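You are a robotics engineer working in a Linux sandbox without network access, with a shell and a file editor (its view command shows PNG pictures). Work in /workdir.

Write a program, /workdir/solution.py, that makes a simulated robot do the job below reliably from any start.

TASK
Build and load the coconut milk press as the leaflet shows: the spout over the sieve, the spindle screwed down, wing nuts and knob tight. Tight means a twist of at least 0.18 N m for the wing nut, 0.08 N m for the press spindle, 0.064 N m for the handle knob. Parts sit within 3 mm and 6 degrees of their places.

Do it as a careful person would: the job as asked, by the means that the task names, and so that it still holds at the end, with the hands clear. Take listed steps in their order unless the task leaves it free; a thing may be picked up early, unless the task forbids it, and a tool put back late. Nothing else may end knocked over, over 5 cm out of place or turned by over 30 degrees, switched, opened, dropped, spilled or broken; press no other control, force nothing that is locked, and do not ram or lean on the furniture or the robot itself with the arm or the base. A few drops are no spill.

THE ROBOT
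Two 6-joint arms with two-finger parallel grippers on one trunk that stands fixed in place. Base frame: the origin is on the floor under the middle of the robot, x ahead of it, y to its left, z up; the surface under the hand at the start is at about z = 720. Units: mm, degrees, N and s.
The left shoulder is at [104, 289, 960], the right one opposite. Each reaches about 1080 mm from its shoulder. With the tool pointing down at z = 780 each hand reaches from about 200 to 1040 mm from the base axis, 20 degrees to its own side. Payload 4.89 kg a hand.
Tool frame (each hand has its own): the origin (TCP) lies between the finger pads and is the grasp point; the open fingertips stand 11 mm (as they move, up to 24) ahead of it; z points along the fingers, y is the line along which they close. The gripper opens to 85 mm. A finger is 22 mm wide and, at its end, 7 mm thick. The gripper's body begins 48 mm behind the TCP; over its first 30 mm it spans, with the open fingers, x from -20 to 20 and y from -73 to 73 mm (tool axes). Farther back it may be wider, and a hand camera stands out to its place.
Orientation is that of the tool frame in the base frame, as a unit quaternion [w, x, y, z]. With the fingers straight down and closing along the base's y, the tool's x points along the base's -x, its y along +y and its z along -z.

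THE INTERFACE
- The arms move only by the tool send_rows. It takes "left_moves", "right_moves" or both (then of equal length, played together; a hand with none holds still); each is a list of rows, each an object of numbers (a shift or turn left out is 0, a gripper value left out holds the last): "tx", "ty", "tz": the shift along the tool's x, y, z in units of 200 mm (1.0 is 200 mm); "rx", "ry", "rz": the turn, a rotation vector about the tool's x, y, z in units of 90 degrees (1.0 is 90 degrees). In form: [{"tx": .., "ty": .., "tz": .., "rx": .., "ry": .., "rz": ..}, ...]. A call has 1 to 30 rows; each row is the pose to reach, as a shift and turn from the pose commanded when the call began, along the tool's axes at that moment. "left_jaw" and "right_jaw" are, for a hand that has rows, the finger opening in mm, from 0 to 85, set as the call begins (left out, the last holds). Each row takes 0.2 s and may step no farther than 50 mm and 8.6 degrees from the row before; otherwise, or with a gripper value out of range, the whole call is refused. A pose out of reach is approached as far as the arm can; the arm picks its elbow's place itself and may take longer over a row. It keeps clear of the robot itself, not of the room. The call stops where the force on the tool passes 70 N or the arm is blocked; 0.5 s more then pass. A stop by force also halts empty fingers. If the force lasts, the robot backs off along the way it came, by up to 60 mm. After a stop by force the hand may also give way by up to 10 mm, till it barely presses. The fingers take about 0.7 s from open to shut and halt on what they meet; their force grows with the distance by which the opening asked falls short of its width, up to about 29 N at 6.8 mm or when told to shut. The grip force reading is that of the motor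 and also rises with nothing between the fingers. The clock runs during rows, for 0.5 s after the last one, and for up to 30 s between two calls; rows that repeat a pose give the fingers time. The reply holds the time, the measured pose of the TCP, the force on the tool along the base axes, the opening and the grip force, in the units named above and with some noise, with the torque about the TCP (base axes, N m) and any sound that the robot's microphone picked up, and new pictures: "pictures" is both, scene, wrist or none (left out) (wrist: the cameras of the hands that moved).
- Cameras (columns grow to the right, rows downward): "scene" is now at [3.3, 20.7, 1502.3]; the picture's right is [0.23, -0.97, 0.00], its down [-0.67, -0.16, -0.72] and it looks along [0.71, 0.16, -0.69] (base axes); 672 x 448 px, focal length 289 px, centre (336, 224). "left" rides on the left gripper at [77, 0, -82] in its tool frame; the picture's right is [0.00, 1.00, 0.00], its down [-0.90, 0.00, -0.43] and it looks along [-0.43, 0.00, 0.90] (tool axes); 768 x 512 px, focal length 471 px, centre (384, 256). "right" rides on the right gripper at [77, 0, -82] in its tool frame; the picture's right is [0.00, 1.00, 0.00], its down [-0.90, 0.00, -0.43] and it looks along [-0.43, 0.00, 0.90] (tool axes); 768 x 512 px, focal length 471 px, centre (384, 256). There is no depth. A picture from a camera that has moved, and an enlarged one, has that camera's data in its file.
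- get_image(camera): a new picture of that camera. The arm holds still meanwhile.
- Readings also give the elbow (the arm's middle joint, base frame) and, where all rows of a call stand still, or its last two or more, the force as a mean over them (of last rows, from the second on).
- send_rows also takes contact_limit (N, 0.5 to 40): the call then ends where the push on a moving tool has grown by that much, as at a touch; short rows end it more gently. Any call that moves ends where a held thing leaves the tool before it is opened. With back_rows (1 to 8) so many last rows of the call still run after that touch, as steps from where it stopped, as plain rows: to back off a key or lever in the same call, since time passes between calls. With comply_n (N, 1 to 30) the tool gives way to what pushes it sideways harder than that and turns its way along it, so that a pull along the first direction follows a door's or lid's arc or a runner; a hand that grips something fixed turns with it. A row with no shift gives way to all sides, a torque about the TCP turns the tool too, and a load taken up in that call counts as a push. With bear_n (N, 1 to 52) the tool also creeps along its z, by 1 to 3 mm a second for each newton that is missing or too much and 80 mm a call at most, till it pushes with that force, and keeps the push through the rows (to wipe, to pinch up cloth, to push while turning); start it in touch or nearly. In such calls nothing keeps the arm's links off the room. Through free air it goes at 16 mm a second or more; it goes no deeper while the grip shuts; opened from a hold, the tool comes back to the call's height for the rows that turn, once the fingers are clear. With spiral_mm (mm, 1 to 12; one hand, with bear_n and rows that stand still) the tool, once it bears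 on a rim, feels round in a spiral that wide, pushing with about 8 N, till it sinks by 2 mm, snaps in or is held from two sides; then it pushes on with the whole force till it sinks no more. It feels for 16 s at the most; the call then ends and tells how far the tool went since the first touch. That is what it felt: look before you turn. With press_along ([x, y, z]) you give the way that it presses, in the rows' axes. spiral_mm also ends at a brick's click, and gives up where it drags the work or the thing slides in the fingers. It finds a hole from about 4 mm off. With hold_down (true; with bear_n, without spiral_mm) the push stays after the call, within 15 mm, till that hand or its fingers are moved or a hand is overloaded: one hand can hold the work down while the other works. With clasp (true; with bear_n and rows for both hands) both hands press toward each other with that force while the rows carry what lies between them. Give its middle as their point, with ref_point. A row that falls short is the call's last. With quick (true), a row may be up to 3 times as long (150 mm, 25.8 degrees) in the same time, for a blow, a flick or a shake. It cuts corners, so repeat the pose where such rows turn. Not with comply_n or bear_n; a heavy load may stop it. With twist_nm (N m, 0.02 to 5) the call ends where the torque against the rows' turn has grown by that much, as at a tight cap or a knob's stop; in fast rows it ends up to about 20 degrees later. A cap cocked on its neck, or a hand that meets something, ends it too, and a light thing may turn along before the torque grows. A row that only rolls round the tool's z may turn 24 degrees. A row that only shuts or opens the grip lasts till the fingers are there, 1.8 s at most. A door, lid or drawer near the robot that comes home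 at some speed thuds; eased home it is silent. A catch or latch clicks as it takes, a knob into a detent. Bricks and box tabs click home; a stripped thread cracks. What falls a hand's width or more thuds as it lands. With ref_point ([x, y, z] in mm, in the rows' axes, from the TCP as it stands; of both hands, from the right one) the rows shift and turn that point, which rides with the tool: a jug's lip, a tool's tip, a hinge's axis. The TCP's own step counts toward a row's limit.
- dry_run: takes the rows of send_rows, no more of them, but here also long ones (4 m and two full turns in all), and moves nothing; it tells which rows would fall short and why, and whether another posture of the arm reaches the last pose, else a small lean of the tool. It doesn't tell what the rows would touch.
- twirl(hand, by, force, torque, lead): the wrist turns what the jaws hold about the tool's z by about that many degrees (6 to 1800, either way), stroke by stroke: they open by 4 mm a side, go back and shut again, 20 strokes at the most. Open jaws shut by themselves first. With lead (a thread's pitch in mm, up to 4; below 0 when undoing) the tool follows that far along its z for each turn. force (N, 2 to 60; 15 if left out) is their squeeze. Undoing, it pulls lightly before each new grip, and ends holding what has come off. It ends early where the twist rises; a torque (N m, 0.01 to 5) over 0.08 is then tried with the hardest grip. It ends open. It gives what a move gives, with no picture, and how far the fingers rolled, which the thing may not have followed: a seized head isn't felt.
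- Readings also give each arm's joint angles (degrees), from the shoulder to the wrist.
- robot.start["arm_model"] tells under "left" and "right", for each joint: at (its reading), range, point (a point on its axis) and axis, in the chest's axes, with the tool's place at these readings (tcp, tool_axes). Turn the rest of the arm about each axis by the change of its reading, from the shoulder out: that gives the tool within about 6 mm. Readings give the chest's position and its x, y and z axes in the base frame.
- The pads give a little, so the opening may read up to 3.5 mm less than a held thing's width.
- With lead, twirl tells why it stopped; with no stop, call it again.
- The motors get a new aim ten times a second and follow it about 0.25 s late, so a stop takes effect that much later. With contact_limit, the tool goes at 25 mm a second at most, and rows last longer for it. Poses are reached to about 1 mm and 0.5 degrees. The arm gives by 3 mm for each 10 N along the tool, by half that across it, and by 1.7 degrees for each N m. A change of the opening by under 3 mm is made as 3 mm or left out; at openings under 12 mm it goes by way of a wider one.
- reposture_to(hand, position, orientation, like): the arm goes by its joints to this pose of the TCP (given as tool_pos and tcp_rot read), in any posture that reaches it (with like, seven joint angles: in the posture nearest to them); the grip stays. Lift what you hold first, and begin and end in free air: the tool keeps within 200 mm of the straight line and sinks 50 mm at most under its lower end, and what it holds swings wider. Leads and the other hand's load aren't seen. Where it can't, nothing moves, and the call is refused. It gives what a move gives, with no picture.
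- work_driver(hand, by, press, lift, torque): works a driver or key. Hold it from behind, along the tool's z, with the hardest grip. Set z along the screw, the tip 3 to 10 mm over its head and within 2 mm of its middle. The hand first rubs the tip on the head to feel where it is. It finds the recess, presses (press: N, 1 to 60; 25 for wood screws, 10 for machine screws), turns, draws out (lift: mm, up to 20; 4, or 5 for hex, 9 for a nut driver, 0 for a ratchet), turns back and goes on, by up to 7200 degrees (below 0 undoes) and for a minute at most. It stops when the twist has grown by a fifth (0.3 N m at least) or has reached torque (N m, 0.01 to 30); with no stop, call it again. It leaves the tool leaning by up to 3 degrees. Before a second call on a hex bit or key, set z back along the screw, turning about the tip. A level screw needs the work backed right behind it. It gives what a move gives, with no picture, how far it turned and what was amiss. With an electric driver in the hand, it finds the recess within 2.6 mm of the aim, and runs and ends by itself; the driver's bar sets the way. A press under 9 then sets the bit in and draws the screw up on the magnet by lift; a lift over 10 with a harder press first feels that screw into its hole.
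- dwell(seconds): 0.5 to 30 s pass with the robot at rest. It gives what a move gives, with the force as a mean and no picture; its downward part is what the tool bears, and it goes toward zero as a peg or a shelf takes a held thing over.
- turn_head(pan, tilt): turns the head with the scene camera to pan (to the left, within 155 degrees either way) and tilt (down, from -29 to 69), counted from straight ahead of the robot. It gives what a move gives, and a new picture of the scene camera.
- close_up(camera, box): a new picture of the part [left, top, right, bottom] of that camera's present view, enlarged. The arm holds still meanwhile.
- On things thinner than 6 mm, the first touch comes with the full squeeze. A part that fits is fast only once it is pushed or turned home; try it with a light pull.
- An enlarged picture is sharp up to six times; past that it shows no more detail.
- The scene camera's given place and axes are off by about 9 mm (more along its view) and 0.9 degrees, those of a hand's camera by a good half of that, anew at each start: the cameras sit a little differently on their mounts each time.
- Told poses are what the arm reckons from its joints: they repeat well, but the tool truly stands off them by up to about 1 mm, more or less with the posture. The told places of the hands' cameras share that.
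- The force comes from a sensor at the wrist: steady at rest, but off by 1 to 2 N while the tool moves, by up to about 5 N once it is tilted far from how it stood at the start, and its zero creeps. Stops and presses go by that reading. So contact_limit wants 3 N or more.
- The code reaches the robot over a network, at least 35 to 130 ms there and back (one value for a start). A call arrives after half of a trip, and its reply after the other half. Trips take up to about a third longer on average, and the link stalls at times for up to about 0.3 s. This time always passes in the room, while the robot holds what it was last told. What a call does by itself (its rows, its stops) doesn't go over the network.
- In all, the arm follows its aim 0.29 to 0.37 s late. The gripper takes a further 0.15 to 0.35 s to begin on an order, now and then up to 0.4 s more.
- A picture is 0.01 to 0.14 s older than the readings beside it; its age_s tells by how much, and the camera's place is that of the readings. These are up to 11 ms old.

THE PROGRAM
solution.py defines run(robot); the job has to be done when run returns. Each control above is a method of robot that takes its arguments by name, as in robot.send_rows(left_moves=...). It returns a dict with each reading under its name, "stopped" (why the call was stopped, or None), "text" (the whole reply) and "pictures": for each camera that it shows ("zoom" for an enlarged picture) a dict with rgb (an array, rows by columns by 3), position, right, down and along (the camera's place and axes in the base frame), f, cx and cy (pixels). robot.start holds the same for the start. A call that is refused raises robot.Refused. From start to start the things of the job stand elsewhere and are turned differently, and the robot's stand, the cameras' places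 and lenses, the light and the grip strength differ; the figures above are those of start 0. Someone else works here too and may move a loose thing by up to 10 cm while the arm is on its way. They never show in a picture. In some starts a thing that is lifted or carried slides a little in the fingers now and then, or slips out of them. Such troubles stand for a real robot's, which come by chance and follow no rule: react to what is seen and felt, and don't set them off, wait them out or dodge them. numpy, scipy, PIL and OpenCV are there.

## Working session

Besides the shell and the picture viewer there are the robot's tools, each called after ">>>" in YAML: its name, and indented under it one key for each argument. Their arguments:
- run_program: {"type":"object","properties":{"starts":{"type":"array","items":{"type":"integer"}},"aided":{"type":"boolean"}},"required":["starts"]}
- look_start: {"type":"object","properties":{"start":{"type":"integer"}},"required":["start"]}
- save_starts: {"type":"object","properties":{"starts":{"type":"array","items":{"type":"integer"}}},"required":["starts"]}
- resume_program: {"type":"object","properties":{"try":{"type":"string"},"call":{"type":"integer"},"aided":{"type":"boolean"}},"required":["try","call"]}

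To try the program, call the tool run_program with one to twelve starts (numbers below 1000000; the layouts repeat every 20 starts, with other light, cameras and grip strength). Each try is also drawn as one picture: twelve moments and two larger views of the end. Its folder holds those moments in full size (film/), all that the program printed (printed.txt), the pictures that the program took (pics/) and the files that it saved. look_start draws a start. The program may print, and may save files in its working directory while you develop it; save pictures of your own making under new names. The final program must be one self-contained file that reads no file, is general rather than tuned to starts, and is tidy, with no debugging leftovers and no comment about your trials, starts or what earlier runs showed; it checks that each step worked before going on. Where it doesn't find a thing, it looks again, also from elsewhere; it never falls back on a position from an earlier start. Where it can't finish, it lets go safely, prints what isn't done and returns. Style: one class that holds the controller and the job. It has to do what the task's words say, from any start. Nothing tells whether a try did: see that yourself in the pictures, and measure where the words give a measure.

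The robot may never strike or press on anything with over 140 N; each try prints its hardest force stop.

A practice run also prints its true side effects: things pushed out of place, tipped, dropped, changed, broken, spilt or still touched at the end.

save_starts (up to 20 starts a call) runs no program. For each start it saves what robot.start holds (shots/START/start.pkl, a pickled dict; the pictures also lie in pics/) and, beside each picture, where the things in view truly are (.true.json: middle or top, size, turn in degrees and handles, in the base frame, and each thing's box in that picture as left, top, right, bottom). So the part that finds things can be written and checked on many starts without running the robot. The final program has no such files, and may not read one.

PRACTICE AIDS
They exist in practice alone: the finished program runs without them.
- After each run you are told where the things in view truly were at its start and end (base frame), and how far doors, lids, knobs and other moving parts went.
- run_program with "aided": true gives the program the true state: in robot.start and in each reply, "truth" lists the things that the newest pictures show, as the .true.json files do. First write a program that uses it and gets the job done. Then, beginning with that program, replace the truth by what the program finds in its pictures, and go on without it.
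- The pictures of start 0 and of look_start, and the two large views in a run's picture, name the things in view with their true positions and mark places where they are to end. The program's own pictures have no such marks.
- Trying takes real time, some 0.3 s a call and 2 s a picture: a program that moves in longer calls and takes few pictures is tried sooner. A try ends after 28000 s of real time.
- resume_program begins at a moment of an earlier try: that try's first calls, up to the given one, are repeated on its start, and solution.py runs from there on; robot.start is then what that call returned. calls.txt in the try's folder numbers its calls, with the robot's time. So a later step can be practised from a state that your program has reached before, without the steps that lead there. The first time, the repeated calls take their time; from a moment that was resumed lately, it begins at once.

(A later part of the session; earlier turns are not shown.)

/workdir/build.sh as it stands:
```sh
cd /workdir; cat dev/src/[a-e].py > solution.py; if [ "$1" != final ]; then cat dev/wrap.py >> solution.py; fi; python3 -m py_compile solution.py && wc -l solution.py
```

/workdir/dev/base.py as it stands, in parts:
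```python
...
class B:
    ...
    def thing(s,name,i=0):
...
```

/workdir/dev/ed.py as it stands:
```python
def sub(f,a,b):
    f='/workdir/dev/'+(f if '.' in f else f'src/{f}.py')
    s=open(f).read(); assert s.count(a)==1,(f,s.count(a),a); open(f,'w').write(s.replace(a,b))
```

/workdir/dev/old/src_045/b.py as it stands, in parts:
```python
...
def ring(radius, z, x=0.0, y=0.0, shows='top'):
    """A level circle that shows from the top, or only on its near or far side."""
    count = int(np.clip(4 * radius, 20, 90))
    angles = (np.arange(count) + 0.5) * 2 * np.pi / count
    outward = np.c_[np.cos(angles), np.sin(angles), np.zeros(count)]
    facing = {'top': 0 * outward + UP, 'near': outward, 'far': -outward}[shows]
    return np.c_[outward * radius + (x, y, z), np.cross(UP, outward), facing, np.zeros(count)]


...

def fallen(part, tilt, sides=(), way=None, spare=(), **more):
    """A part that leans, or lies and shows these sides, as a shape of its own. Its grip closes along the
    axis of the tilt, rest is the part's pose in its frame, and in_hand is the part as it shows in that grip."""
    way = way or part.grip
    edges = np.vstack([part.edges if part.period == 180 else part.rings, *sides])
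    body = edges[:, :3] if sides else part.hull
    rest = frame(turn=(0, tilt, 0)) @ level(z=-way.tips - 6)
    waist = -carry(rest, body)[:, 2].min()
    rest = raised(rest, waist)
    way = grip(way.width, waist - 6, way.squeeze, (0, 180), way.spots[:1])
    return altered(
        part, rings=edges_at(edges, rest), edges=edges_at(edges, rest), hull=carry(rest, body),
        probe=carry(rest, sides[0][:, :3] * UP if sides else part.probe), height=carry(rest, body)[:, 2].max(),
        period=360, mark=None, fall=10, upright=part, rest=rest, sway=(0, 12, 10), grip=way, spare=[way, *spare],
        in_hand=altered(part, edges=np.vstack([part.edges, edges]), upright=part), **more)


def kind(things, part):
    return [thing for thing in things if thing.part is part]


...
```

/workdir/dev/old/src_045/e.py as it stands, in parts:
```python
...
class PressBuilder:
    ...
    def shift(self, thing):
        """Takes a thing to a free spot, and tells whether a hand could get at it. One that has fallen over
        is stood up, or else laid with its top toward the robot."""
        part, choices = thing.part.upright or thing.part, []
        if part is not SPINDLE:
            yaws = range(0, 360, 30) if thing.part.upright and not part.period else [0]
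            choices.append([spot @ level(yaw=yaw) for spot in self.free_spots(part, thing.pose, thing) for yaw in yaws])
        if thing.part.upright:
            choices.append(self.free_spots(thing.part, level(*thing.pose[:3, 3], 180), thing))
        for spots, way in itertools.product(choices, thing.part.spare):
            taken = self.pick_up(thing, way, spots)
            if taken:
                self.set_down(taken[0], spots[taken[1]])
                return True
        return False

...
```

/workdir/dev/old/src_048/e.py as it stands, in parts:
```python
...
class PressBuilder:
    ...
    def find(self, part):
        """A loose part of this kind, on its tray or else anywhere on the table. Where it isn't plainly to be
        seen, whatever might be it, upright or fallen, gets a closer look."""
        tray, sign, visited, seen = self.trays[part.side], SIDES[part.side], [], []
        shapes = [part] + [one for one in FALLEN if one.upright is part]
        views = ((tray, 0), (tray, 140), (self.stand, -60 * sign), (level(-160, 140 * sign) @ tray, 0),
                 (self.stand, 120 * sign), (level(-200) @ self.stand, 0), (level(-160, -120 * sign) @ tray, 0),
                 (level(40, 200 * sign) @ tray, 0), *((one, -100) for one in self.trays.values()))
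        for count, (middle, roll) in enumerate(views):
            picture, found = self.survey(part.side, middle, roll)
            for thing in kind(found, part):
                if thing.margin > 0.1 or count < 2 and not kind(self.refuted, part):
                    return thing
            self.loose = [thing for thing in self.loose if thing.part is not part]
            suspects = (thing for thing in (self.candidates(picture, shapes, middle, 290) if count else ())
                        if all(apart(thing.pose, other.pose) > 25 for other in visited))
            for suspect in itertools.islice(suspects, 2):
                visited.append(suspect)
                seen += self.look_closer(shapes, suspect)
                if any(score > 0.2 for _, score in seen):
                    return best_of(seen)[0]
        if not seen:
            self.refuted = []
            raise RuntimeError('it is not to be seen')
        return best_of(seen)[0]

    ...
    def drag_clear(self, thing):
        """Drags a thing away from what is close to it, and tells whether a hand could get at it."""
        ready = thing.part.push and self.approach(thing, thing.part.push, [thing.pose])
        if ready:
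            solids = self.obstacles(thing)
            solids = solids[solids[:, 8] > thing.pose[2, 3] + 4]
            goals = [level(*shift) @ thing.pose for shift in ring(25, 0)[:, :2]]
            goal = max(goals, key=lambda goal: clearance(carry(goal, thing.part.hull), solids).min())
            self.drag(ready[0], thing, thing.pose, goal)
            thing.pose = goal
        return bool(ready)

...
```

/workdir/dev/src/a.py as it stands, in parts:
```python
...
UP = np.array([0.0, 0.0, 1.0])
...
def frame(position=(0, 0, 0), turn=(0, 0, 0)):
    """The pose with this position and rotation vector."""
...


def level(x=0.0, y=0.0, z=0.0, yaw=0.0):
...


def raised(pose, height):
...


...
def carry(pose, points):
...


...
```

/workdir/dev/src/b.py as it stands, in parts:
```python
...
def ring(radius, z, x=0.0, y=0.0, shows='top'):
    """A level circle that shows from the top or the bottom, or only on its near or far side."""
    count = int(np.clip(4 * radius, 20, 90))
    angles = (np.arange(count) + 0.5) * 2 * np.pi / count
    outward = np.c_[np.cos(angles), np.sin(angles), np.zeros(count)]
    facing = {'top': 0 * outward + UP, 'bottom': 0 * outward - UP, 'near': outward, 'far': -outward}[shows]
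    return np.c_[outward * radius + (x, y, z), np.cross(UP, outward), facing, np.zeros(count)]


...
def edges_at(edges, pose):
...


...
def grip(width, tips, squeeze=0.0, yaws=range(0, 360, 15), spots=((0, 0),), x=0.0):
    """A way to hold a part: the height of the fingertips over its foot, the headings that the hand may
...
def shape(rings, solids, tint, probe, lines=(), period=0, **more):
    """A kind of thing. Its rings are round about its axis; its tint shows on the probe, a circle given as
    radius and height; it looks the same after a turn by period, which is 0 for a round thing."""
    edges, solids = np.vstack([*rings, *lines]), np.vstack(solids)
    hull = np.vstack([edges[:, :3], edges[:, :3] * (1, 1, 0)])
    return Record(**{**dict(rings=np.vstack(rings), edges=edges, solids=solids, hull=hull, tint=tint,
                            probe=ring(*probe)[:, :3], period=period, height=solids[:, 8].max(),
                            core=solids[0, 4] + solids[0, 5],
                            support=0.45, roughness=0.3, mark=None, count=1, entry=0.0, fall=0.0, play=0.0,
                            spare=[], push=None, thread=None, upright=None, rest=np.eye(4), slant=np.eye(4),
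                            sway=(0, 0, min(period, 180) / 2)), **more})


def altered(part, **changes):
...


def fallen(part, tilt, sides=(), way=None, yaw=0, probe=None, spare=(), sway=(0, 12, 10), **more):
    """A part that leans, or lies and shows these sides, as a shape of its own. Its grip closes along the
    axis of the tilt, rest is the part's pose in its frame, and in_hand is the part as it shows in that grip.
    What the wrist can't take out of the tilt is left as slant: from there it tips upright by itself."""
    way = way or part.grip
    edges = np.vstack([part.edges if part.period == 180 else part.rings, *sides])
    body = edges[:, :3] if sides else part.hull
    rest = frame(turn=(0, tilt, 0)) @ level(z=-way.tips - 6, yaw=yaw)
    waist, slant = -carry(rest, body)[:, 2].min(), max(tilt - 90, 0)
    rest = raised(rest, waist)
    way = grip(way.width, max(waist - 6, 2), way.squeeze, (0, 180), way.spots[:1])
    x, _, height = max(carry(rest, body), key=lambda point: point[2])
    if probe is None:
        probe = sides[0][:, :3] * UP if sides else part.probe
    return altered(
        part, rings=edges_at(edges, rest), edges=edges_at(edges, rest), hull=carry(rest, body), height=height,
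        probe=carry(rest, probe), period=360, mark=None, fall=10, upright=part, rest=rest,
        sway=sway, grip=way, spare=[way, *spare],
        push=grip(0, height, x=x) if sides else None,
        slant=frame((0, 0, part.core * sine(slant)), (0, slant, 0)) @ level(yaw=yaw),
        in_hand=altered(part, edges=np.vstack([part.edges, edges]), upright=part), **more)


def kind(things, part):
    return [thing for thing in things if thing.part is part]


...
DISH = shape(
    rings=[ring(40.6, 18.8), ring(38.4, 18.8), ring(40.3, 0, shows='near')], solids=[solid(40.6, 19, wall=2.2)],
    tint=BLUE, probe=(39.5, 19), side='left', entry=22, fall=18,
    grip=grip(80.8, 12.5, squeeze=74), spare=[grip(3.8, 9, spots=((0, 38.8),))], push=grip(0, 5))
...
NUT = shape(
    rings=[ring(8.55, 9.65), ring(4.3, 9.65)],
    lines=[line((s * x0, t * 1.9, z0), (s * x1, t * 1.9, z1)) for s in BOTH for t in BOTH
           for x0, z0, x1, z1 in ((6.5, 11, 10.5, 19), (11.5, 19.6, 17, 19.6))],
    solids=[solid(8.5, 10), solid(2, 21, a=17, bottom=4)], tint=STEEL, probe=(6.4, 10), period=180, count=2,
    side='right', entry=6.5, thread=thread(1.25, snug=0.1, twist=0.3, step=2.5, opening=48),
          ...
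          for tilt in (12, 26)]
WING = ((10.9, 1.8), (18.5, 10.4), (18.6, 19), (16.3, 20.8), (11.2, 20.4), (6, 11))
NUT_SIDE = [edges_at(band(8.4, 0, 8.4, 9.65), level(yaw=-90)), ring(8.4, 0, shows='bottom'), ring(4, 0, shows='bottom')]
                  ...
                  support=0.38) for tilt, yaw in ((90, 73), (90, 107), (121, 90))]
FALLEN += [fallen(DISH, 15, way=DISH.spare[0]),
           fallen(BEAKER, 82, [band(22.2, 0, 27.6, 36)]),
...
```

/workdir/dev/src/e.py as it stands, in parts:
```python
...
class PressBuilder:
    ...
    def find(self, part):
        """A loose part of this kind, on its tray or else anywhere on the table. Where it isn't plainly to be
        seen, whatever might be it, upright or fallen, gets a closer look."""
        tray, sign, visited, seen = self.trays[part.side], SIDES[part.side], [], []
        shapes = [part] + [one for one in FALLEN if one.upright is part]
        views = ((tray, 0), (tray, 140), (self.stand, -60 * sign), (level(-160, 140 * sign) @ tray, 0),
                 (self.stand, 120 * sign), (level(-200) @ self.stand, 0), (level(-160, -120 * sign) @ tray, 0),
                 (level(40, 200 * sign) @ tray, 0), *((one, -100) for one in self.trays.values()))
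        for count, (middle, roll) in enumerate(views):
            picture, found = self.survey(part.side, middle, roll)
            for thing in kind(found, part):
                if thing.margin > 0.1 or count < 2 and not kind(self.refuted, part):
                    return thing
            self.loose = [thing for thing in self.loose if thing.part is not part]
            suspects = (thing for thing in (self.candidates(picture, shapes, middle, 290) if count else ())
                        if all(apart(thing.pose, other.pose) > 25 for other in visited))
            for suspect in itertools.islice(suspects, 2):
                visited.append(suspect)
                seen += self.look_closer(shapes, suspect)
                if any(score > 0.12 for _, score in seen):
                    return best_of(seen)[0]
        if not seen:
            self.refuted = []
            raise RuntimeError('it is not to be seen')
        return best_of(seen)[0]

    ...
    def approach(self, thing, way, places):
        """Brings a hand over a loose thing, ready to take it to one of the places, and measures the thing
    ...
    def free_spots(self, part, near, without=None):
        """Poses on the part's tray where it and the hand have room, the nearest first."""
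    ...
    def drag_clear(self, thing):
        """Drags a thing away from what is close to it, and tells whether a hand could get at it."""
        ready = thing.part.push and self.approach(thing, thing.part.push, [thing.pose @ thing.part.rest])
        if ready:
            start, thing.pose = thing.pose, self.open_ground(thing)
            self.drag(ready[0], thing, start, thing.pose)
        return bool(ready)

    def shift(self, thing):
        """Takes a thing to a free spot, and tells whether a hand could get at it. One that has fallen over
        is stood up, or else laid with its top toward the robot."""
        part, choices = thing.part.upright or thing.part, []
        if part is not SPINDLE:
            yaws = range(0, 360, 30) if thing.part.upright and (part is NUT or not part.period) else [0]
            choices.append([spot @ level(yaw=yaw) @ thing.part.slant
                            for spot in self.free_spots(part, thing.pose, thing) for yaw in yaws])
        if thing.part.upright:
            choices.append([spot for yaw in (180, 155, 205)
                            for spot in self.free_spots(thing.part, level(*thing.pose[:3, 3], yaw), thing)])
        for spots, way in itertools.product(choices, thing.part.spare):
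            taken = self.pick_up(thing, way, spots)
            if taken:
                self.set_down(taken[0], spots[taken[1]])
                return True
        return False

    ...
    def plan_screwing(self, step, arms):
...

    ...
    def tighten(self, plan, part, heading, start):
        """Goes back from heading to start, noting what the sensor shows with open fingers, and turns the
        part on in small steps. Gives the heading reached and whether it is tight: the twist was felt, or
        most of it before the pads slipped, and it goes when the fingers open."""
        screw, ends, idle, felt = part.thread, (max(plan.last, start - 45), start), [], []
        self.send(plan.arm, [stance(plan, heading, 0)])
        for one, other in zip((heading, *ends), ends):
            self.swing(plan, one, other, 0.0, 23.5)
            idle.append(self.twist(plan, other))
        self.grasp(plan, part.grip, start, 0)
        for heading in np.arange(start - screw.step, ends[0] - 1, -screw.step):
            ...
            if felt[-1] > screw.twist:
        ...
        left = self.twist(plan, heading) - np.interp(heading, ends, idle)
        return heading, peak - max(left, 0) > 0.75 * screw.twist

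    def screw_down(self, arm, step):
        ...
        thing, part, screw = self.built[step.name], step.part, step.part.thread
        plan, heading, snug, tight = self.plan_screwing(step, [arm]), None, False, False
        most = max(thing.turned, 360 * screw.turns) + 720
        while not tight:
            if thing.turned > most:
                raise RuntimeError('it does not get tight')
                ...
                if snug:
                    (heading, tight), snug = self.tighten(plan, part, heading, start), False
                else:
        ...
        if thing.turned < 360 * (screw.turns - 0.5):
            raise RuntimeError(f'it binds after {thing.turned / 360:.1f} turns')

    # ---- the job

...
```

```bash
cd /workdir/dev; cp -r src old/src_nut; cp old/src_048/*.py src/; python3 - <<'E'
from ed import sub
s=open('src/b.py').read()
a=s.index("WING = (("); b=s.index("FALLEN += [fallen(DISH")
open('src/b.py','w').write(s[:a]+s[b:])
sub('b',"shows from the top or the bottom, or only","shows from the top, or only")
sub('b',"'bottom': 0 * outward - UP, ","")
sub('b'," rest=np.eye(4), slant=np.eye(4),"," rest=np.eye(4),")
s=open('src/b.py').read()
a=s.index("def fallen("); b=s.index("def kind(")
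s=s[:a]+'''def fallen(part, tilt, sides=(), way=None, spare=(), **more):
    """A part that leans, or lies and shows these sides, as a shape of its own. Its grip closes along the
    axis of the tilt, rest is the part's pose in its frame, and in_hand is the part as it shows in that grip."""
    way = way or part.grip
    edges = np.vstack([part.edges if part.period == 180 else part.rings, *sides])
    body = edges[:, :3] if sides else part.hull
    rest = frame(turn=(0, tilt, 0)) @ level(z=-way.tips - 6)
    waist = -carry(rest, body)[:, 2].min()
    rest = raised(rest, waist)
    way = grip(way.width, max(waist - 6, 2), way.squeeze, (0, 180), way.spots[:1])
    x, _, height = max(carry(rest, body), key=lambda point: point[2])
    return altered(
        part, rings=edges_at(edges, rest), edges=edges_at(edges, rest), hull=carry(rest, body), height=height,
        probe=carry(rest, sides[0][:, :3] * UP if sides else part.probe), period=360, mark=None, fall=10,
        upright=part, rest=rest, sway=(0, 12, 10), grip=way, spare=[way, *spare],
        push=grip(0, height, x=x) if sides else None,
        in_hand=altered(part, edges=np.vstack([part.edges, edges]), upright=part), **more)


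'''+s[b:]
open('src/b.py','w').write(s)
sub('e',"""            yaws = range(0, 360, 30) if thing.part.upright and (part is NUT or not part.period) else [0]
            choices.append([spot @ level(yaw=yaw) @ thing.part.slant
                            for spot in self.free_spots(part, thing.pose, thing) for yaw in yaws])
""","""            yaws = range(0, 360, 30) if thing.part.upright and not part.period else [0]
            choices.append([spot @ level(yaw=yaw) for spot in self.free_spots(part, thing.pose, thing) for yaw in yaws])
""")
sub('e',"self.approach(thing, thing.part.push, [thing.pose])","self.approach(thing, thing.part.push, [thing.pose @ thing.part.rest])")
sub('e',"if any(score > 0.2 for _, score in seen):","if any(score > 0.12 for _, score in seen):")
sub('e',"""        part on in small steps. Gives the heading reached and whether it is tight: the twist was felt, or
        most of it before the pads slipped, and it goes when the fingers open.\"\"\"""","""        part on in small steps until the twist is felt or the pads slip. Gives the heading reached and the
        twist that the part has taken: what of it goes when the fingers open.\"\"\"""")
sub('e',"        return heading, peak - max(left, 0) > 0.75 * screw.twist\n","        return heading, peak - max(left, 0)\n")
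sub('e',"""        plan, heading, snug, tight = self.plan_screwing(step, [arm]), None, False, False
""","""        plan, heading, snug, taken = self.plan_screwing(step, [arm]), None, False, 0.0
""")
sub('e',"        while not tight:\n","        while taken < 0.75 * screw.twist:\n")
sub('e',"(heading, tight), snug = self.tighten(","(heading, taken), snug = self.tighten(")
sub('e',"""            raise RuntimeError(f'it binds after {thing.turned / 360:.1f} turns')
""","""            raise RuntimeError(f'it binds after {thing.turned / 360:.1f} turns')
        print(f'{step.name}: tight with {taken:.2f} N m after {thing.turned / 360:.1f} turns')
""")
E
diff -u old/src_048/e.py src/e.py | grep "^[+-]"; cat exp_drop2.py; for r in 043 044; do for d in ../runs/${r}_*; do echo == $d $(wc -l < $d/calls.txt); grep "FAILED" $d/printed.txt | cut -c1-150; done; done
```

```text
--- old/src_048/e.py	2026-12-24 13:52:44.202746766 +0000
+++ src/e.py	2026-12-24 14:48:36.388622205 +0000
-                if any(score > 0.2 for _, score in seen):
+                if any(score > 0.12 for _, score in seen):
-        ready = thing.part.push and self.approach(thing, thing.part.push, [thing.pose])
+        ready = thing.part.push and self.approach(thing, thing.part.push, [thing.pose @ thing.part.rest])
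-            yaws = range(0, 360, 30) if thing.part.upright and (part is NUT or not part.period) else [0]
-            choices.append([spot @ level(yaw=yaw) @ thing.part.slant
-                            for spot in self.free_spots(part, thing.pose, thing) for yaw in yaws])
+            yaws = range(0, 360, 30) if thing.part.upright and not part.period else [0]
+            choices.append([spot @ level(yaw=yaw) for spot in self.free_spots(part, thing.pose, thing) for yaw in yaws])
-        part on in small steps. Gives the heading reached and whether it is tight: the twist was felt, or
-        most of it before the pads slipped, and it goes when the fingers open."""
+        part on in small steps until the twist is felt or the pads slip. Gives the heading reached and the
+        twist that the part has taken: what of it goes when the fingers open."""
-        return heading, peak - max(left, 0) > 0.75 * screw.twist
+        return heading, peak - max(left, 0)
-        plan, heading, snug, tight = self.plan_screwing(step, [arm]), None, False, False
+        plan, heading, snug, taken = self.plan_screwing(step, [arm]), None, False, 0.0
-        while not tight:
+        while taken < 0.75 * screw.twist:
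-                    (heading, tight), snug = self.tighten(plan, part, heading, start), False
+                    (heading, taken), snug = self.tighten(plan, part, heading, start), False
+        print(f'{step.name}: tight with {taken:.2f} N m after {thing.turned / 360:.1f} turns')


def _tell(self, part, tag):
    self.view(self.arms[part.side], self.trays[part.side], 410, 0, jaw=85)
    self.look(self.arms[part.side])
    ts = [t for t in _S.truth if t['name'] == _name(part)]
    print(tag, _name(part), 'call', _S.n, [(t['centre'], t['tilt']) for t in ts], flush=True)


def _drop(self, step, mode, rng):
    arm, turn = self.fetch(step)
    held, part = arm.held, step.part
    tray = self.trays[part.side]
    if mode == 'rim':
        side = SIDES[part.side]
        solids = np.vstack([solids_at(t.part.solids, t.pose) for t in self.loose] + [solids_at(STAND.solids, self.stand)])
        rim = carry(tray, TRAY.edges[:, :3])
        rim = rim[rim[:, 0] < tray[0, 3] + 60]
        free = rim[outside(rim, solids).min(1) > part.core + (100 if part in () else 40)]
        p = free[rng.integers(len(free))]
        p = p + unit((tray[:3, 3] - p) * (1, 1, 0)) * (0.45 * part.core if part.period != 180 else 30)
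        spot = level(p[0], p[1], 736, yaw_of(held.source))
        goal = spot @ inv(held.pose)
    else:
        near = tray @ level(*rng.uniform(-90, 90, 2))
        spots = self.free_spots(CYLINDER if part.side == 'left' else KNOB, near)
        lean = 75 if part is not SPINDLE else 35
        for _ in range(200):
            goal = level(*spots[0][:2, 3], 790 if part is not SPINDLE else 800, rng.uniform(0, 360)) @ frame(turn=(0, 180 - lean, 0))
            if posture(arm, raised(goal, 100))[1] > 15 and abs(posture(arm, goal)[0]) < 150 and not needed_rise(carry(goal, self.body(arm, 85)), self.obstacles(), 3, 3):
                break
        else:
            raise ValueError('no drop pose')
    self.travel(arm, raised(goal, 40))
    self.move(arm, goal)
    self.let_go(arm)
    self.lift(arm, 70)
    _tell(self, part, 'DROPPED ' + mode)


def _drop_run(self):
    rng = np.random.default_rng(int(abs(self.tool(self.arms['left'])[0, 3]) * 100))
    self.prepare()
    steps = {s.name: Record(**{**vars(s), 'base': None}) for s in STEPS}
    for name, mode in (('catch beaker', 'lie'), ('milk sieve', 'rim'), ('press cylinder', 'lie'), ('press spindle', 'lie')):
        step = steps[name]
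        try:
            self.clear_hands()
            if step.part is SPINDLE:
                self.persist('plunger', lambda slack: (self.fetch(steps['plunger']), self.set_down(self.arms['right'], level(*self.stand[:2, 3], 778))))
                self.persist('beam', lambda slack: self.do(steps['cross beam'], slack))
            _drop(self, step, mode, rng)
        except Exception as e:
            print('ERR', name, repr(e))
            continue
        def again(slack):
            arm, turn = self.fetch(step)
            if step.part is SPINDLE:
                self.put_in(arm, step, turn)
                self.check(arm, step, slack, (None, -70, 70))
        ok = self.persist(name, again)
        self.persist('clear', lambda _: self.clear_hands())
        _tell(self, step.part, 'RECOVERED' if ok else 'FAILED')
    self.park_both()
PressBuilder.run = _drop_run
== ../runs/043_start142 767
== ../runs/043_start144 445
== ../runs/043_start145 212
== ../runs/043_start147 311
== ../runs/043_start151 446
== ../runs/043_start157 198
== ../runs/044_start145 587
FAILED drip pan [([809.0, 432.0, 756.0], 0)]
FAILED press spindle [([777.0, 7.0, 735.0], 95)]
== ../runs/044_start148 721
FAILED second wing nut [([857.0, 36.0, 919.0], 0), ([779.0, -289.0, 734.0], 0)]
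FAILED press spindle [([803.0, -120.0, 747.0], 80)]
== ../runs/044_start149 700
FAILED second wing nut [([879.0, -302.0, 731.0], 121), ([868.0, 93.0, 919.0], 0)]
FAILED press spindle [([806.0, -145.0, 738.0], 91)]
== ../runs/044_start152 662
FAILED second wing nut [([754.0, -255.0, 732.0], 90), ([911.0, 85.0, 919.0], 0)]
FAILED press spindle [([912.0, -296.0, 738.0], 90)]
== ../runs/044_start153 624
FAILED strainer dish [([772.0, 104.0, 739.0], 15)]
FAILED second wing nut [([752.0, -191.0, 727.0], 121), ([865.0, -80.0, 919.0], 0)]
== ../runs/044_start154 1146
FAILED handle knob [([775.0, -119.0, 964.0], 175)]
```

```bash
cd /workdir; bash build.sh; cat dev/exp_drop2.py >> solution.py; cat dev/exp_path.py; for r in 145 147 157; do echo == $r; cut -c1-130 runs/043_start$r/printed.txt; done
```

```text
1629 solution.py


_S.rng = None
_hover0 = PressBuilder.hover
_S.dropped = set()
def _hover(self, arm, step, turn):
    if _S.rng is None:
        _S.rng = np.random.default_rng(int(abs(self.stand[0, 3]) * 100))
    if step.name not in _S.dropped:
        _S.dropped.add(step.name)
        if _S.rng.random() < 0.7:
            send0 = self.send
            def send(arm, poses, jaw=None, **o):
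                if arm.held and len(poses) > 4:
                    k = int(_S.rng.integers(2, min(8, len(poses) - 2)))
                    del self.send
                    send0(arm, poses[:k])
                    held, arm.held = arm.held, None
                    send0(arm, poses[k:k + 4], min(held.way.open + 3, 85))
                    print('DROP', step.name, 'row', k, 'of', len(poses), 'at', self.tool(arm)[:3, 3].round(), 'call', _S.n)
                    raise RuntimeError('it slipped out of the fingers')
                return send0(arm, poses, jaw, **o)
            self.send = send
    _hover0(self, arm, step, turn)
PressBuilder.hover = _hover
def _screw(self, arm, step):
    if step.part is SPINDLE:
        return _screw0(self, arm, step)
    self.built[step.name].turned = 400
_screw0 = PressBuilder.screw_down
PressBuilder.screw_down = _screw
def _exp_run(self):
    self.prepare()
    for step in STEPS:
        if step.base and step.base not in self.built:
            continue
        if step.name == 'plunger' and 'coconut bundle' not in self.built or 'nut' in step.name and 'wing' in step.name and 'cross beam' not in self.built:
            continue
        ok = self.persist(step.name, lambda slack: self.do(step, slack))
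        if not ok:
            print('FAILED', step.name, [(t['centre'], t['tilt']) for t in _S.truth if t['name'] == _name(step.part)])
            self.built.pop(step.name, None)
            self.persist('clear', lambda _: self.clear_hands())
    self.park_both()
PressBuilder.run = _exp_run
== 145
chosen ['catch beaker', 'strainer dish', 'press cylinder', 'coconut bundle', 'plunger', 'first wing nut', 'handle knob', 'strainer
DROP catch beaker [ 2.4 -0.9] call 42
catch beaker: it slipped out of the fingers
DROP strainer dish [ 0.5 -1.2] call 98
strainer dish: it slipped out of the fingers
DROP press cylinder [ 1.4 -0.3] call 114
press cylinder: it slipped out of the fingers
coconut bundle: it slipped out of the fingers
coconut bundle: no hand can get at it
coconut bundle: no hand can get at it
coconut bundle: no hand can get at it
coconut bundle: no hand can get at it
coconut bundle: no hand can get at it
coconut bundle: it is not where it was seen
coconut bundle: no hand can get at it
Not done: coconut bundle, plunger, cross beam, first wing nut, second wing nut, press spindle, turning handle, handle knob
== 147
chosen ['milk sieve', 'cross beam', 'second wing nut', 'press spindle', 'handle knob', 'strainer dish']
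DROP milk sieve [2.2 2.3] call 61
milk sieve: it slipped out of the fingers
DROP strainer dish [ 2.5 -3.5] call 97
strainer dish: it slipped out of the fingers
strainer dish: it does not sit right
DROP cross beam [-2.8 -3.3] call 189
cross beam: it slipped out of the fingers
cross beam: it does not sit right
cross beam: no hand can get at it
cross beam: it is not where it was seen
cross beam: no hand can get at it
cross beam: no hand can get at it
cross beam: no hand can get at it
cross beam: it is not where it was seen
Not done: cross beam, first wing nut, second wing nut, press spindle, turning handle, handle knob
== 157
chosen ['milk sieve', 'drip pan', 'plunger', 'second wing nut', 'turning handle', 'strainer dish']
DROP milk sieve [ 2.7 -2.6] call 61
milk sieve: it slipped out of the fingers
milk sieve: it does not sit right
milk sieve: no hand can get at it
milk sieve: no hand can get at it
milk sieve: it is not where it was seen
milk sieve: no hand can get at it
milk sieve: no hand can get at it
milk sieve: no hand can get at it
Not done: milk sieve, drip pan, strainer dish, press cylinder, coconut bundle, plunger, cross beam, first wing nut, second wing nu
```

>>> run_program:
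  starts: [145,147,157]
  aided: true

```text
start 145: the program crashed; ended at 446 s after 220 calls; force stops 0; side effects: none; picture: runs/052_start145/film.png
truly, at the start (base frame, mm): press stand middle [826.0, 147.0, 817.0], turned 165.0 degrees; catch beaker middle [667.0, 382.0, 742.0], turned -85.0 degrees; milk sieve middle [757.0, 390.0, 734.0], turned -85.0 degrees; drip pan middle [807.0, 540.0, 737.0], turned -85.0 degrees; strainer dish middle [845.0, 413.0, 733.0], turned -85.0 degrees; press cylinder middle [660.0, 547.0, 757.0], turned -85.0 degrees; coconut bundle middle [705.0, 465.0, 742.0], turned -85.0 degrees; wooden plunger middle [658.0, -71.0, 744.0], turned -90.0 degrees; cross beam middle [853.0, -146.0, 732.0], turned -90.0 degrees; turning handle middle [762.0, -250.0, 729.0], turned -2.0 degrees; wing nut middle [681.0, -171.0, 734.0], turned -73.0 degrees; wing nut middle [787.0, -92.0, 734.0], turned -64.0 degrees; press spindle middle [743.0, -61.0, 765.0], turned -90.0 degrees; handle knob middle [727.0, -308.0, 729.0], turned -142.0 degrees; teal spindle tray middle [748.0, -146.0, 733.0], turned -90.0 degrees
truly, at the end (base frame, mm): press stand middle [826.0, 147.0, 817.0], turned 165.0 degrees; catch beaker middle [668.0, 382.0, 742.0], turned -85.0 degrees; milk sieve middle [745.0, 385.0, 734.0], turned -85.0 degrees; drip pan middle [807.0, 540.0, 737.0], turned -85.0 degrees; strainer dish middle [845.0, 413.0, 733.0], turned -85.0 degrees; press cylinder middle [660.0, 547.0, 757.0], turned -85.0 degrees; coconut bundle middle [705.0, 465.0, 742.0], turned -85.0 degrees; wooden plunger middle [773.0, 63.0, 801.0], turned -88.0 degrees; cross beam middle [816.0, 107.0, 893.0], turned -15.0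 degrees; wing nut middle [681.0, -171.0, 734.0], turned -73.0 degrees; wing nut middle [787.0, -92.0, 734.0], turned -64.0 degrees; press spindle middle [816.0, 107.0, 914.0], turned -135.0 degrees; press leaflet middle [1116.0, 206.0, 853.0], turned -80.0 degrees; teal spindle tray middle [748.0, -146.0, 733.0], turned -90.0 degrees; teal press tray middle [754.0, 475.0, 726.0], turned -85.0 degrees
ERR catch beaker ValueError('no drop pose')
DROPPED rim milk sieve call 60 [([623.0, 459.0, 739.0], 16)]
milk sieve: it is not where it was seen
RECOVERED milk sieve call 100 [([745.0, 385.0, 734.0], 0)]
ERR press cylinder ValueError('no drop pose')
DROPPED lie press spindle call 168 [([678.0, -121.0, 737.0], 80)]
Traceback (most recent call last):
  File "solution.py", line 1625, in run
    _run0(_Spy(robot))
    ~~~~~^^^^^^^^^^^^^
  File "solution.py", line 1513, in run
    PressBuilder(robot).run()
    ~~~~~~~~~~~~~~~~~~~~~~~^^
  File "solution.py", line 1690, in _drop_run
    ok = self.persist(name, again)
  File "solution.py", line 1495, in persist
    attempt(slack)
    ~~~~~~~^^^^^^^
  File "solution.py", line 1689, in again
    self.check(arm, step, slack, (None, -70, 70))
    ~~~~~~~~~~^^^^^^^^^^^^^^^^^^^^^^^^^^^^^^^^^^^
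  File "solution.py", line 1589, in f
    r = f0(self, *a, **k)
  File "solution.py", line 1413, in check
    thing, part, seen = self.built[step.name], step.part, None
                        ~~~~~~~~~~^^^^^^^^^^^
KeyError: 'press spindle'

start 147: the program crashed; ended at 1382 s after 417 calls; force stops 0; side effects: none; picture: runs/052_start147/film.png
truly, at the start (base frame, mm): press stand middle [718.0, 54.0, 817.0], turned 168.0 degrees; catch beaker middle [609.0, 270.0, 742.0], turned -86.0 degrees; milk sieve middle [699.0, 276.0, 734.0], turned -86.0 degrees; drip pan middle [752.0, 425.0, 737.0], turned -86.0 degrees; strainer dish middle [788.0, 297.0, 733.0], turned -86.0 degrees; press cylinder middle [605.0, 435.0, 757.0], turned -86.0 degrees; coconut bundle middle [648.0, 353.0, 742.0], turned -86.0 degrees; wooden plunger middle [629.0, -160.0, 744.0], turned -105.0 degrees; cross beam middle [798.0, -281.0, 732.0], turned -105.0 degrees; turning handle middle [730.0, -271.0, 729.0], turned -128.0 degrees; wing nut middle [647.0, -224.0, 734.0], turned 0.0 degrees; wing nut middle [697.0, -383.0, 734.0], turned 173.0 degrees; press spindle middle [713.0, -171.0, 765.0], turned -105.0 degrees; handle knob middle [570.0, -218.0, 733.0], turned -115.0 degrees; teal spindle tray middle [697.0, -255.0, 733.0], turned -105.0 degrees; teal press tray middle [698.0, 361.0, 726.0], turned -86.0 degrees
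truly, at the end (base frame, mm): press stand middle [718.0, 54.0, 817.0], turned 168.0 degrees; catch beaker middle [610.0, 269.0, 742.0], turned -86.0 degrees; milk sieve middle [711.0, 321.0, 734.0], turned -85.0 degrees; drip pan middle [752.0, 425.0, 737.0], turned -86.0 degrees; strainer dish middle [788.0, 297.0, 733.0], turned -86.0 degrees; press cylinder middle [605.0, 435.0, 757.0], turned -86.0 degrees; coconut bundle middle [608.0, 334.0, 742.0], turned -86.0 degrees; wooden plunger middle [669.0, -82.0, 740.0], turned 49.0 degrees; cross beam middle [710.0, 15.0, 893.0], turned 168.0 degrees; turning handle middle [730.0, -271.0, 729.0], turned -128.0 degrees; wing nut middle [647.0, -223.0, 734.0], turned 0.0 degrees; press spindle middle [710.0, 15.0, 914.0], turned -150.0 degrees; handle knob middle [570.0, -218.0, 733.0], turned -115.0 degrees; teal spindle tray middle [697.0, -255.0, 733.0], turned -105.0 degrees; press leaflet middle [1070.0, 66.0, 853.0], turned -111.0 degrees; teal press tray middle [698.0, 361.0, 726.0], turned -86.0 degrees
ERR catch beaker ValueError('no drop pose')
DROPPED rim milk sieve call 61 [([563.0, 349.0, 739.0], 18)]
milk sieve: it is not where it was seen
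RECOVERED milk sieve call 103 [([711.0, 321.0, 734.0], 0)]
ERR press cylinder ValueError('no drop pose')
plunger: it slipped out of the fingers
plunger: it is not to be seen
plunger: it is not to be seen
plunger: it is not to be seen
plunger: it is not to be seen
plunger: it is not to be seen
plunger: it is not to be seen
plunger: it is not to be seen
DROPPED lie press spindle call 396 [([635.0, -186.0, 737.0], 80)]
Traceback (most recent call last):
  File "solution.py", line 1625, in run
    _run0(_Spy(robot))
    ~~~~~^^^^^^^^^^^^^
  File "solution.py", line 1513, in run
    PressBuilder(robot).run()
    ~~~~~~~~~~~~~~~~~~~~~~~^^
  File "solution.py", line 1690, in _drop_run
    ok = self.persist(name, again)
  File "solution.py", line 1495, in persist
    attempt(slack)
    ~~~~~~~^^^^^^^
  File "solution.py", line 1689, in again
    self.check(arm, step, slack, (None, -70, 70))
    ~~~~~~~~~~^^^^^^^^^^^^^^^^^^^^^^^^^^^^^^^^^^^
  File "solution.py", line 1589, in f
    r = f0(self, *a, **k)
  File "solution.py", line 1413, in check
    thing, part, seen = self.built[step.name], step.part, None
                        ~~~~~~~~~~^^^^^^^^^^^
KeyError: 'press spindle'

start 157: the program crashed; ended at 316 s after 152 calls; force stops 0; side effects: none; picture: runs/052_start157/film.png
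truly, at the start (base frame, mm): press stand middle [852.0, -4.0, 817.0], turned 81.0 degrees; catch beaker middle [689.0, 220.0, 742.0], turned -96.0 degrees; milk sieve middle [778.0, 211.0, 734.0], turned -96.0 degrees; drip pan middle [855.0, 349.0, 737.0], turned -96.0 degrees; strainer dish middle [870.0, 217.0, 733.0], turned -96.0 degrees; press cylinder middle [712.0, 383.0, 757.0], turned -96.0 degrees; coconut bundle middle [741.0, 295.0, 742.0], turned -96.0 degrees; wooden plunger middle [721.0, -236.0, 744.0], turned -89.0 degrees; cross beam middle [918.0, -308.0, 732.0], turned -89.0 degrees; turning handle middle [834.0, -308.0, 729.0], turned 92.0 degrees; wing nut middle [712.0, -423.0, 734.0], turned -99.0 degrees; wing nut middle [782.0, -297.0, 734.0], turned -98.0 degrees; press spindle middle [806.0, -225.0, 765.0], turned -89.0 degrees; handle knob middle [863.0, -419.0, 733.0], turned -148.0 degrees; teal press tray middle [792.0, 295.0, 726.0], turned -96.0 degrees; teal spindle tray middle [813.0, -309.0, 733.0], turned -89.0 degrees
truly, at the end (base frame, mm): press stand middle [852.0, -4.0, 817.0], turned 81.0 degrees; catch beaker middle [689.0, 220.0, 742.0], turned -96.0 degrees; milk sieve middle [779.0, 211.0, 734.0], turned -96.0 degrees; drip pan middle [855.0, 349.0, 737.0], turned -96.0 degrees; strainer dish middle [870.0, 217.0, 733.0], turned -96.0 degrees; press cylinder middle [712.0, 384.0, 757.0], turned -96.0 degrees; coconut bundle middle [742.0, 295.0, 742.0], turned -96.0 degrees; wooden plunger middle [813.0, 2.0, 798.0], turned -85.0 degrees; cross beam middle [812.0, 2.0, 893.0], turned 81.0 degrees; turning handle middle [834.0, -308.0, 729.0], turned 92.0 degrees; wing nut middle [712.0, -423.0, 734.0],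 turned -99.0 degrees; wing nut middle [782.0, -297.0, 734.0], turned -97.0 degrees; press spindle middle [812.0, 2.0, 914.0], turned 130.0 degrees; handle knob middle [863.0, -419.0, 733.0], turned -148.0 degrees; teal press tray middle [792.0, 295.0, 726.0], turned -96.0 degrees; teal spindle tray middle [813.0, -310.0, 733.0], turned -89.0 degrees
ERR catch beaker ValueError('no drop pose')
ERR milk sieve ValueError('high <= 0')
ERR press cylinder ValueError('no drop pose')
DROPPED lie press spindle call 126 [([733.0, -324.0, 737.0], 80)]
Traceback (most recent call last):
  File "solution.py", line 1625, in run
    _run0(_Spy(robot))
    ~~~~~^^^^^^^^^^^^^
  File "solution.py", line 1513, in run
    PressBuilder(robot).run()
    ~~~~~~~~~~~~~~~~~~~~~~~^^
  File "solution.py", line 1690, in _drop_run
    ok = self.persist(name, again)
  File "solution.py", line 1495, in persist
    attempt(slack)
    ~~~~~~~^^^^^^^
  File "solution.py", line 1689, in again
    self.check(arm, step, slack, (None, -70, 70))
    ~~~~~~~~~~^^^^^^^^^^^^^^^^^^^^^^^^^^^^^^^^^^^
  File "solution.py", line 1589, in f
    r = f0(self, *a, **k)
  File "solution.py", line 1413, in check
    thing, part, seen = self.built[step.name], step.part, None
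                        ~~~~~~~~~~^^^^^^^^^^^
KeyError: 'press spindle'
```

```bash
cd /workdir; cat build.sh; bash build.sh final; wc -l solution.py; awk 'length>120' solution.py | wc -l; python3 -m pyflakes solution.py 2>&1 | head; diff dev/old/solution_048.py solution.py
```

```text
cd /workdir; cat dev/src/[a-e].py > solution.py; if [ "$1" != final ]; then cat dev/wrap.py >> solution.py; fi; python3 -m py_compile solution.py && wc -l solution.py
1513 solution.py
1513 solution.py
0
python3.13: No module named pyflakes
94c94
<     """A level circle that shows from the top or the bottom, or only on its near or far side."""
---
>     """A level circle that shows from the top, or only on its near or far side."""
98c98
<     facing = {'top': 0 * outward + UP, 'bottom': 0 * outward - UP, 'near': outward, 'far': -outward}[shows]
---
>     facing = {'top': 0 * outward + UP, 'near': outward, 'far': -outward}[shows]
243c243
<                             spare=[], push=None, thread=None, upright=None, rest=np.eye(4), slant=np.eye(4),
---
>                             spare=[], push=None, thread=None, upright=None, rest=np.eye(4),
251c251
< def fallen(part, tilt, sides=(), way=None, yaw=0, spare=(), **more):
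---
> def fallen(part, tilt, sides=(), way=None, spare=(), **more):
253,254c253
<     axis of the tilt, rest is the part's pose in its frame, and in_hand is the part as it shows in that grip.
<     What the wrist can't take out of the tilt is left as slant: from there it tips upright by itself."""
---
>     axis of the tilt, rest is the part's pose in its frame, and in_hand is the part as it shows in that grip."""
258,259c257,258
<     rest = frame(turn=(0, tilt, 0)) @ level(z=-way.tips - 6, yaw=yaw)
<     waist, slant = -carry(rest, body)[:, 2].min(), max(tilt - 90, 0)
---
>     rest = frame(turn=(0, tilt, 0)) @ level(z=-way.tips - 6)
>     waist = -carry(rest, body)[:, 2].min()
268d266
<         slant=frame((0, 0, part.core * sine(slant)), (0, slant, 0)) @ level(yaw=yaw),
377,381d374
< WING = ((10.9, 1.8), (18.5, 10.4), (18.6, 19), (16.3, 20.8), (11.2, 20.4), (6, 11))
< NUT_SIDE = [edges_at(band(8.4, 0, 8.4, 9.65), level(yaw=-90)), ring(8.4, 0, shows='bottom'), ring(4, 0, shows='bottom')]
< NUT_SIDE += [line((s * x0, 1.9, z0), (s * x1, 1.9, z1), (0, 1, 0), gap=0.6)
<              for s in BOTH for (x0, z0), (x1, z1) in zip(WING, WING[1:])]
< FALLEN += [fallen(NUT, tilt, NUT_SIDE, way=grip(37.5, 12), yaw=90) for tilt in (90, 121)]
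1112c1105
<                 if any(score > 0.2 for _, score in seen):
---
>                 if any(score > 0.12 for _, score in seen):
1247c1240
<         ready = thing.part.push and self.approach(thing, thing.part.push, [thing.pose])
---
>         ready = thing.part.push and self.approach(thing, thing.part.push, [thing.pose @ thing.part.rest])
1262,1264c1255,1256
<             yaws = range(0, 360, 30) if thing.part.upright and (part is NUT or not part.period) else [0]
<             choices.append([spot @ level(yaw=yaw) @ thing.part.slant
<                             for spot in self.free_spots(part, thing.pose, thing) for yaw in yaws])
---
>             yaws = range(0, 360, 30) if thing.part.upright and not part.period else [0]
>             choices.append([spot @ level(yaw=yaw) for spot in self.free_spots(part, thing.pose, thing) for yaw in yaws])
1365,1366c1357,1358
<         part on in small steps. Gives the heading reached and whether it is tight: the twist was felt, or
<         most of it before the pads slipped, and it goes when the fingers open."""
---
>         part on in small steps until the twist is felt or the pads slip. Gives the heading reached and the
>         twist that the part has taken: what of it goes when the fingers open."""
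1380c1372
<         return heading, peak - max(left, 0) > 0.75 * screw.twist
---
>         return heading, peak - max(left, 0)
1385c1377
<         plan, heading, snug, tight = self.plan_screwing(step, [arm]), None, False, False
---
>         plan, heading, snug, taken = self.plan_screwing(step, [arm]), None, False, 0.0
1387c1379
<         while not tight:
---
>         while taken < 0.75 * screw.twist:
1402c1394
<                     (heading, tight), snug = self.tighten(plan, part, heading, start), False
---
>                     (heading, taken), snug = self.tighten(plan, part, heading, start), False
1413a1406
>         print(f'{step.name}: tight with {taken:.2f} N m after {thing.turned / 360:.1f} turns')
```

```bash
cd /workdir; ls runs | tail -20; ls runs/052_start147 | head; cat runs/052_start147/printed.txt | head -60; cat dev/exp_drop2.py
```

```text
047_start152
047_start153
048_start172
048_start173
048_start174
048_start175
048_start176
048_start177
048_start178
048_start179
048_start180
048_start181
048_start182
048_start183
049_start152
050_start152
051_start152
052_start145
052_start147
052_start157
calls.txt
detects.pkl
detects_fallen.pkl
film
film.png
log.txt
measures.pkl
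ov
pics
printed.txt
ERR catch beaker ValueError('no drop pose')
DROPPED rim milk sieve call 61 [([563.0, 349.0, 739.0], 18)]
milk sieve: it is not where it was seen
RECOVERED milk sieve call 103 [([711.0, 321.0, 734.0], 0)]
ERR press cylinder ValueError('no drop pose')
plunger: it slipped out of the fingers
plunger: it is not to be seen
plunger: it is not to be seen
plunger: it is not to be seen
plunger: it is not to be seen
plunger: it is not to be seen
plunger: it is not to be seen
plunger: it is not to be seen
DROPPED lie press spindle call 396 [([635.0, -186.0, 737.0], 80)]
Traceback (most recent call last):
  File "solution.py", line 1625, in run
    _run0(_Spy(robot))
    ~~~~~^^^^^^^^^^^^^
  File "solution.py", line 1513, in run
    PressBuilder(robot).run()
    ~~~~~~~~~~~~~~~~~~~~~~~^^
  File "solution.py", line 1690, in _drop_run
    ok = self.persist(name, again)
  File "solution.py", line 1495, in persist
    attempt(slack)
    ~~~~~~~^^^^^^^
  File "solution.py", line 1689, in again
    self.check(arm, step, slack, (None, -70, 70))
    ~~~~~~~~~~^^^^^^^^^^^^^^^^^^^^^^^^^^^^^^^^^^^
  File "solution.py", line 1589, in f
    r = f0(self, *a, **k)
  File "solution.py", line 1413, in check
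    thing, part, seen = self.built[step.name], step.part, None
                        ~~~~~~~~~~^^^^^^^^^^^
KeyError: 'press spindle'


def _tell(self, part, tag):
    self.view(self.arms[part.side], self.trays[part.side], 410, 0, jaw=85)
    self.look(self.arms[part.side])
    ts = [t for t in _S.truth if t['name'] == _name(part)]
    print(tag, _name(part), 'call', _S.n, [(t['centre'], t['tilt']) for t in ts], flush=True)


def _drop(self, step, mode, rng):
    arm, turn = self.fetch(step)
    held, part = arm.held, step.part
    tray = self.trays[part.side]
    if mode == 'rim':
        side = SIDES[part.side]
        solids = np.vstack([solids_at(t.part.solids, t.pose) for t in self.loose] + [solids_at(STAND.solids, self.stand)])
        rim = carry(tray, TRAY.edges[:, :3])
        rim = rim[rim[:, 0] < tray[0, 3] + 60]
        free = rim[outside(rim, solids).min(1) > part.core + (100 if part in () else 40)]
        p = free[rng.integers(len(free))]
        p = p + unit((tray[:3, 3] - p) * (1, 1, 0)) * (0.45 * part.core if part.period != 180 else 30)
        spot = level(p[0], p[1], 736, yaw_of(held.source))
        goal = spot @ inv(held.pose)
    else:
        near = tray @ level(*rng.uniform(-90, 90, 2))
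        spots = self.free_spots(CYLINDER if part.side == 'left' else KNOB, near)
        lean = 75 if part is not SPINDLE else 35
        for _ in range(200):
            goal = level(*spots[0][:2, 3], 790 if part is not SPINDLE else 800, rng.uniform(0, 360)) @ frame(turn=(0, 180 - lean, 0))
            if posture(arm, raised(goal, 100))[1] > 15 and abs(posture(arm, goal)[0]) < 150 and not needed_rise(carry(goal, self.body(arm, 85)), self.obstacles(), 3, 3):
                break
        else:
            raise ValueError('no drop pose')
    self.travel(arm, raised(goal, 40))
    self.move(arm, goal)
    self.let_go(arm)
    self.lift(arm, 70)
    _tell(self, part, 'DROPPED ' + mode)


def _drop_run(self):
    rng = np.random.default_rng(int(abs(self.tool(self.arms['left'])[0, 3]) * 100))
    self.prepare()
    steps = {s.name: Record(**{**vars(s), 'base': None}) for s in STEPS}
    for name, mode in (('catch beaker', 'lie'), ('milk sieve', 'rim'), ('press cylinder', 'lie'), ('press spindle', 'lie')):
        step = steps[name]
        try:
            self.clear_hands()
            if step.part is SPINDLE:
                self.persist('plunger', lambda slack: (self.fetch(steps['plunger']), self.set_down(self.arms['right'], level(*self.stand[:2, 3], 778))))
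                self.persist('beam', lambda slack: self.do(steps['cross beam'], slack))
            _drop(self, step, mode, rng)
        except Exception as e:
            print('ERR', name, repr(e))
            continue
        def again(slack):
            arm, turn = self.fetch(step)
            if step.part is SPINDLE:
                self.put_in(arm, step, turn)
                self.check(arm, step, slack, (None, -70, 70))
        ok = self.persist(name, again)
        self.persist('clear', lambda _: self.clear_hands())
        _tell(self, step.part, 'RECOVERED' if ok else 'FAILED')
    self.park_both()
PressBuilder.run = _drop_run
```

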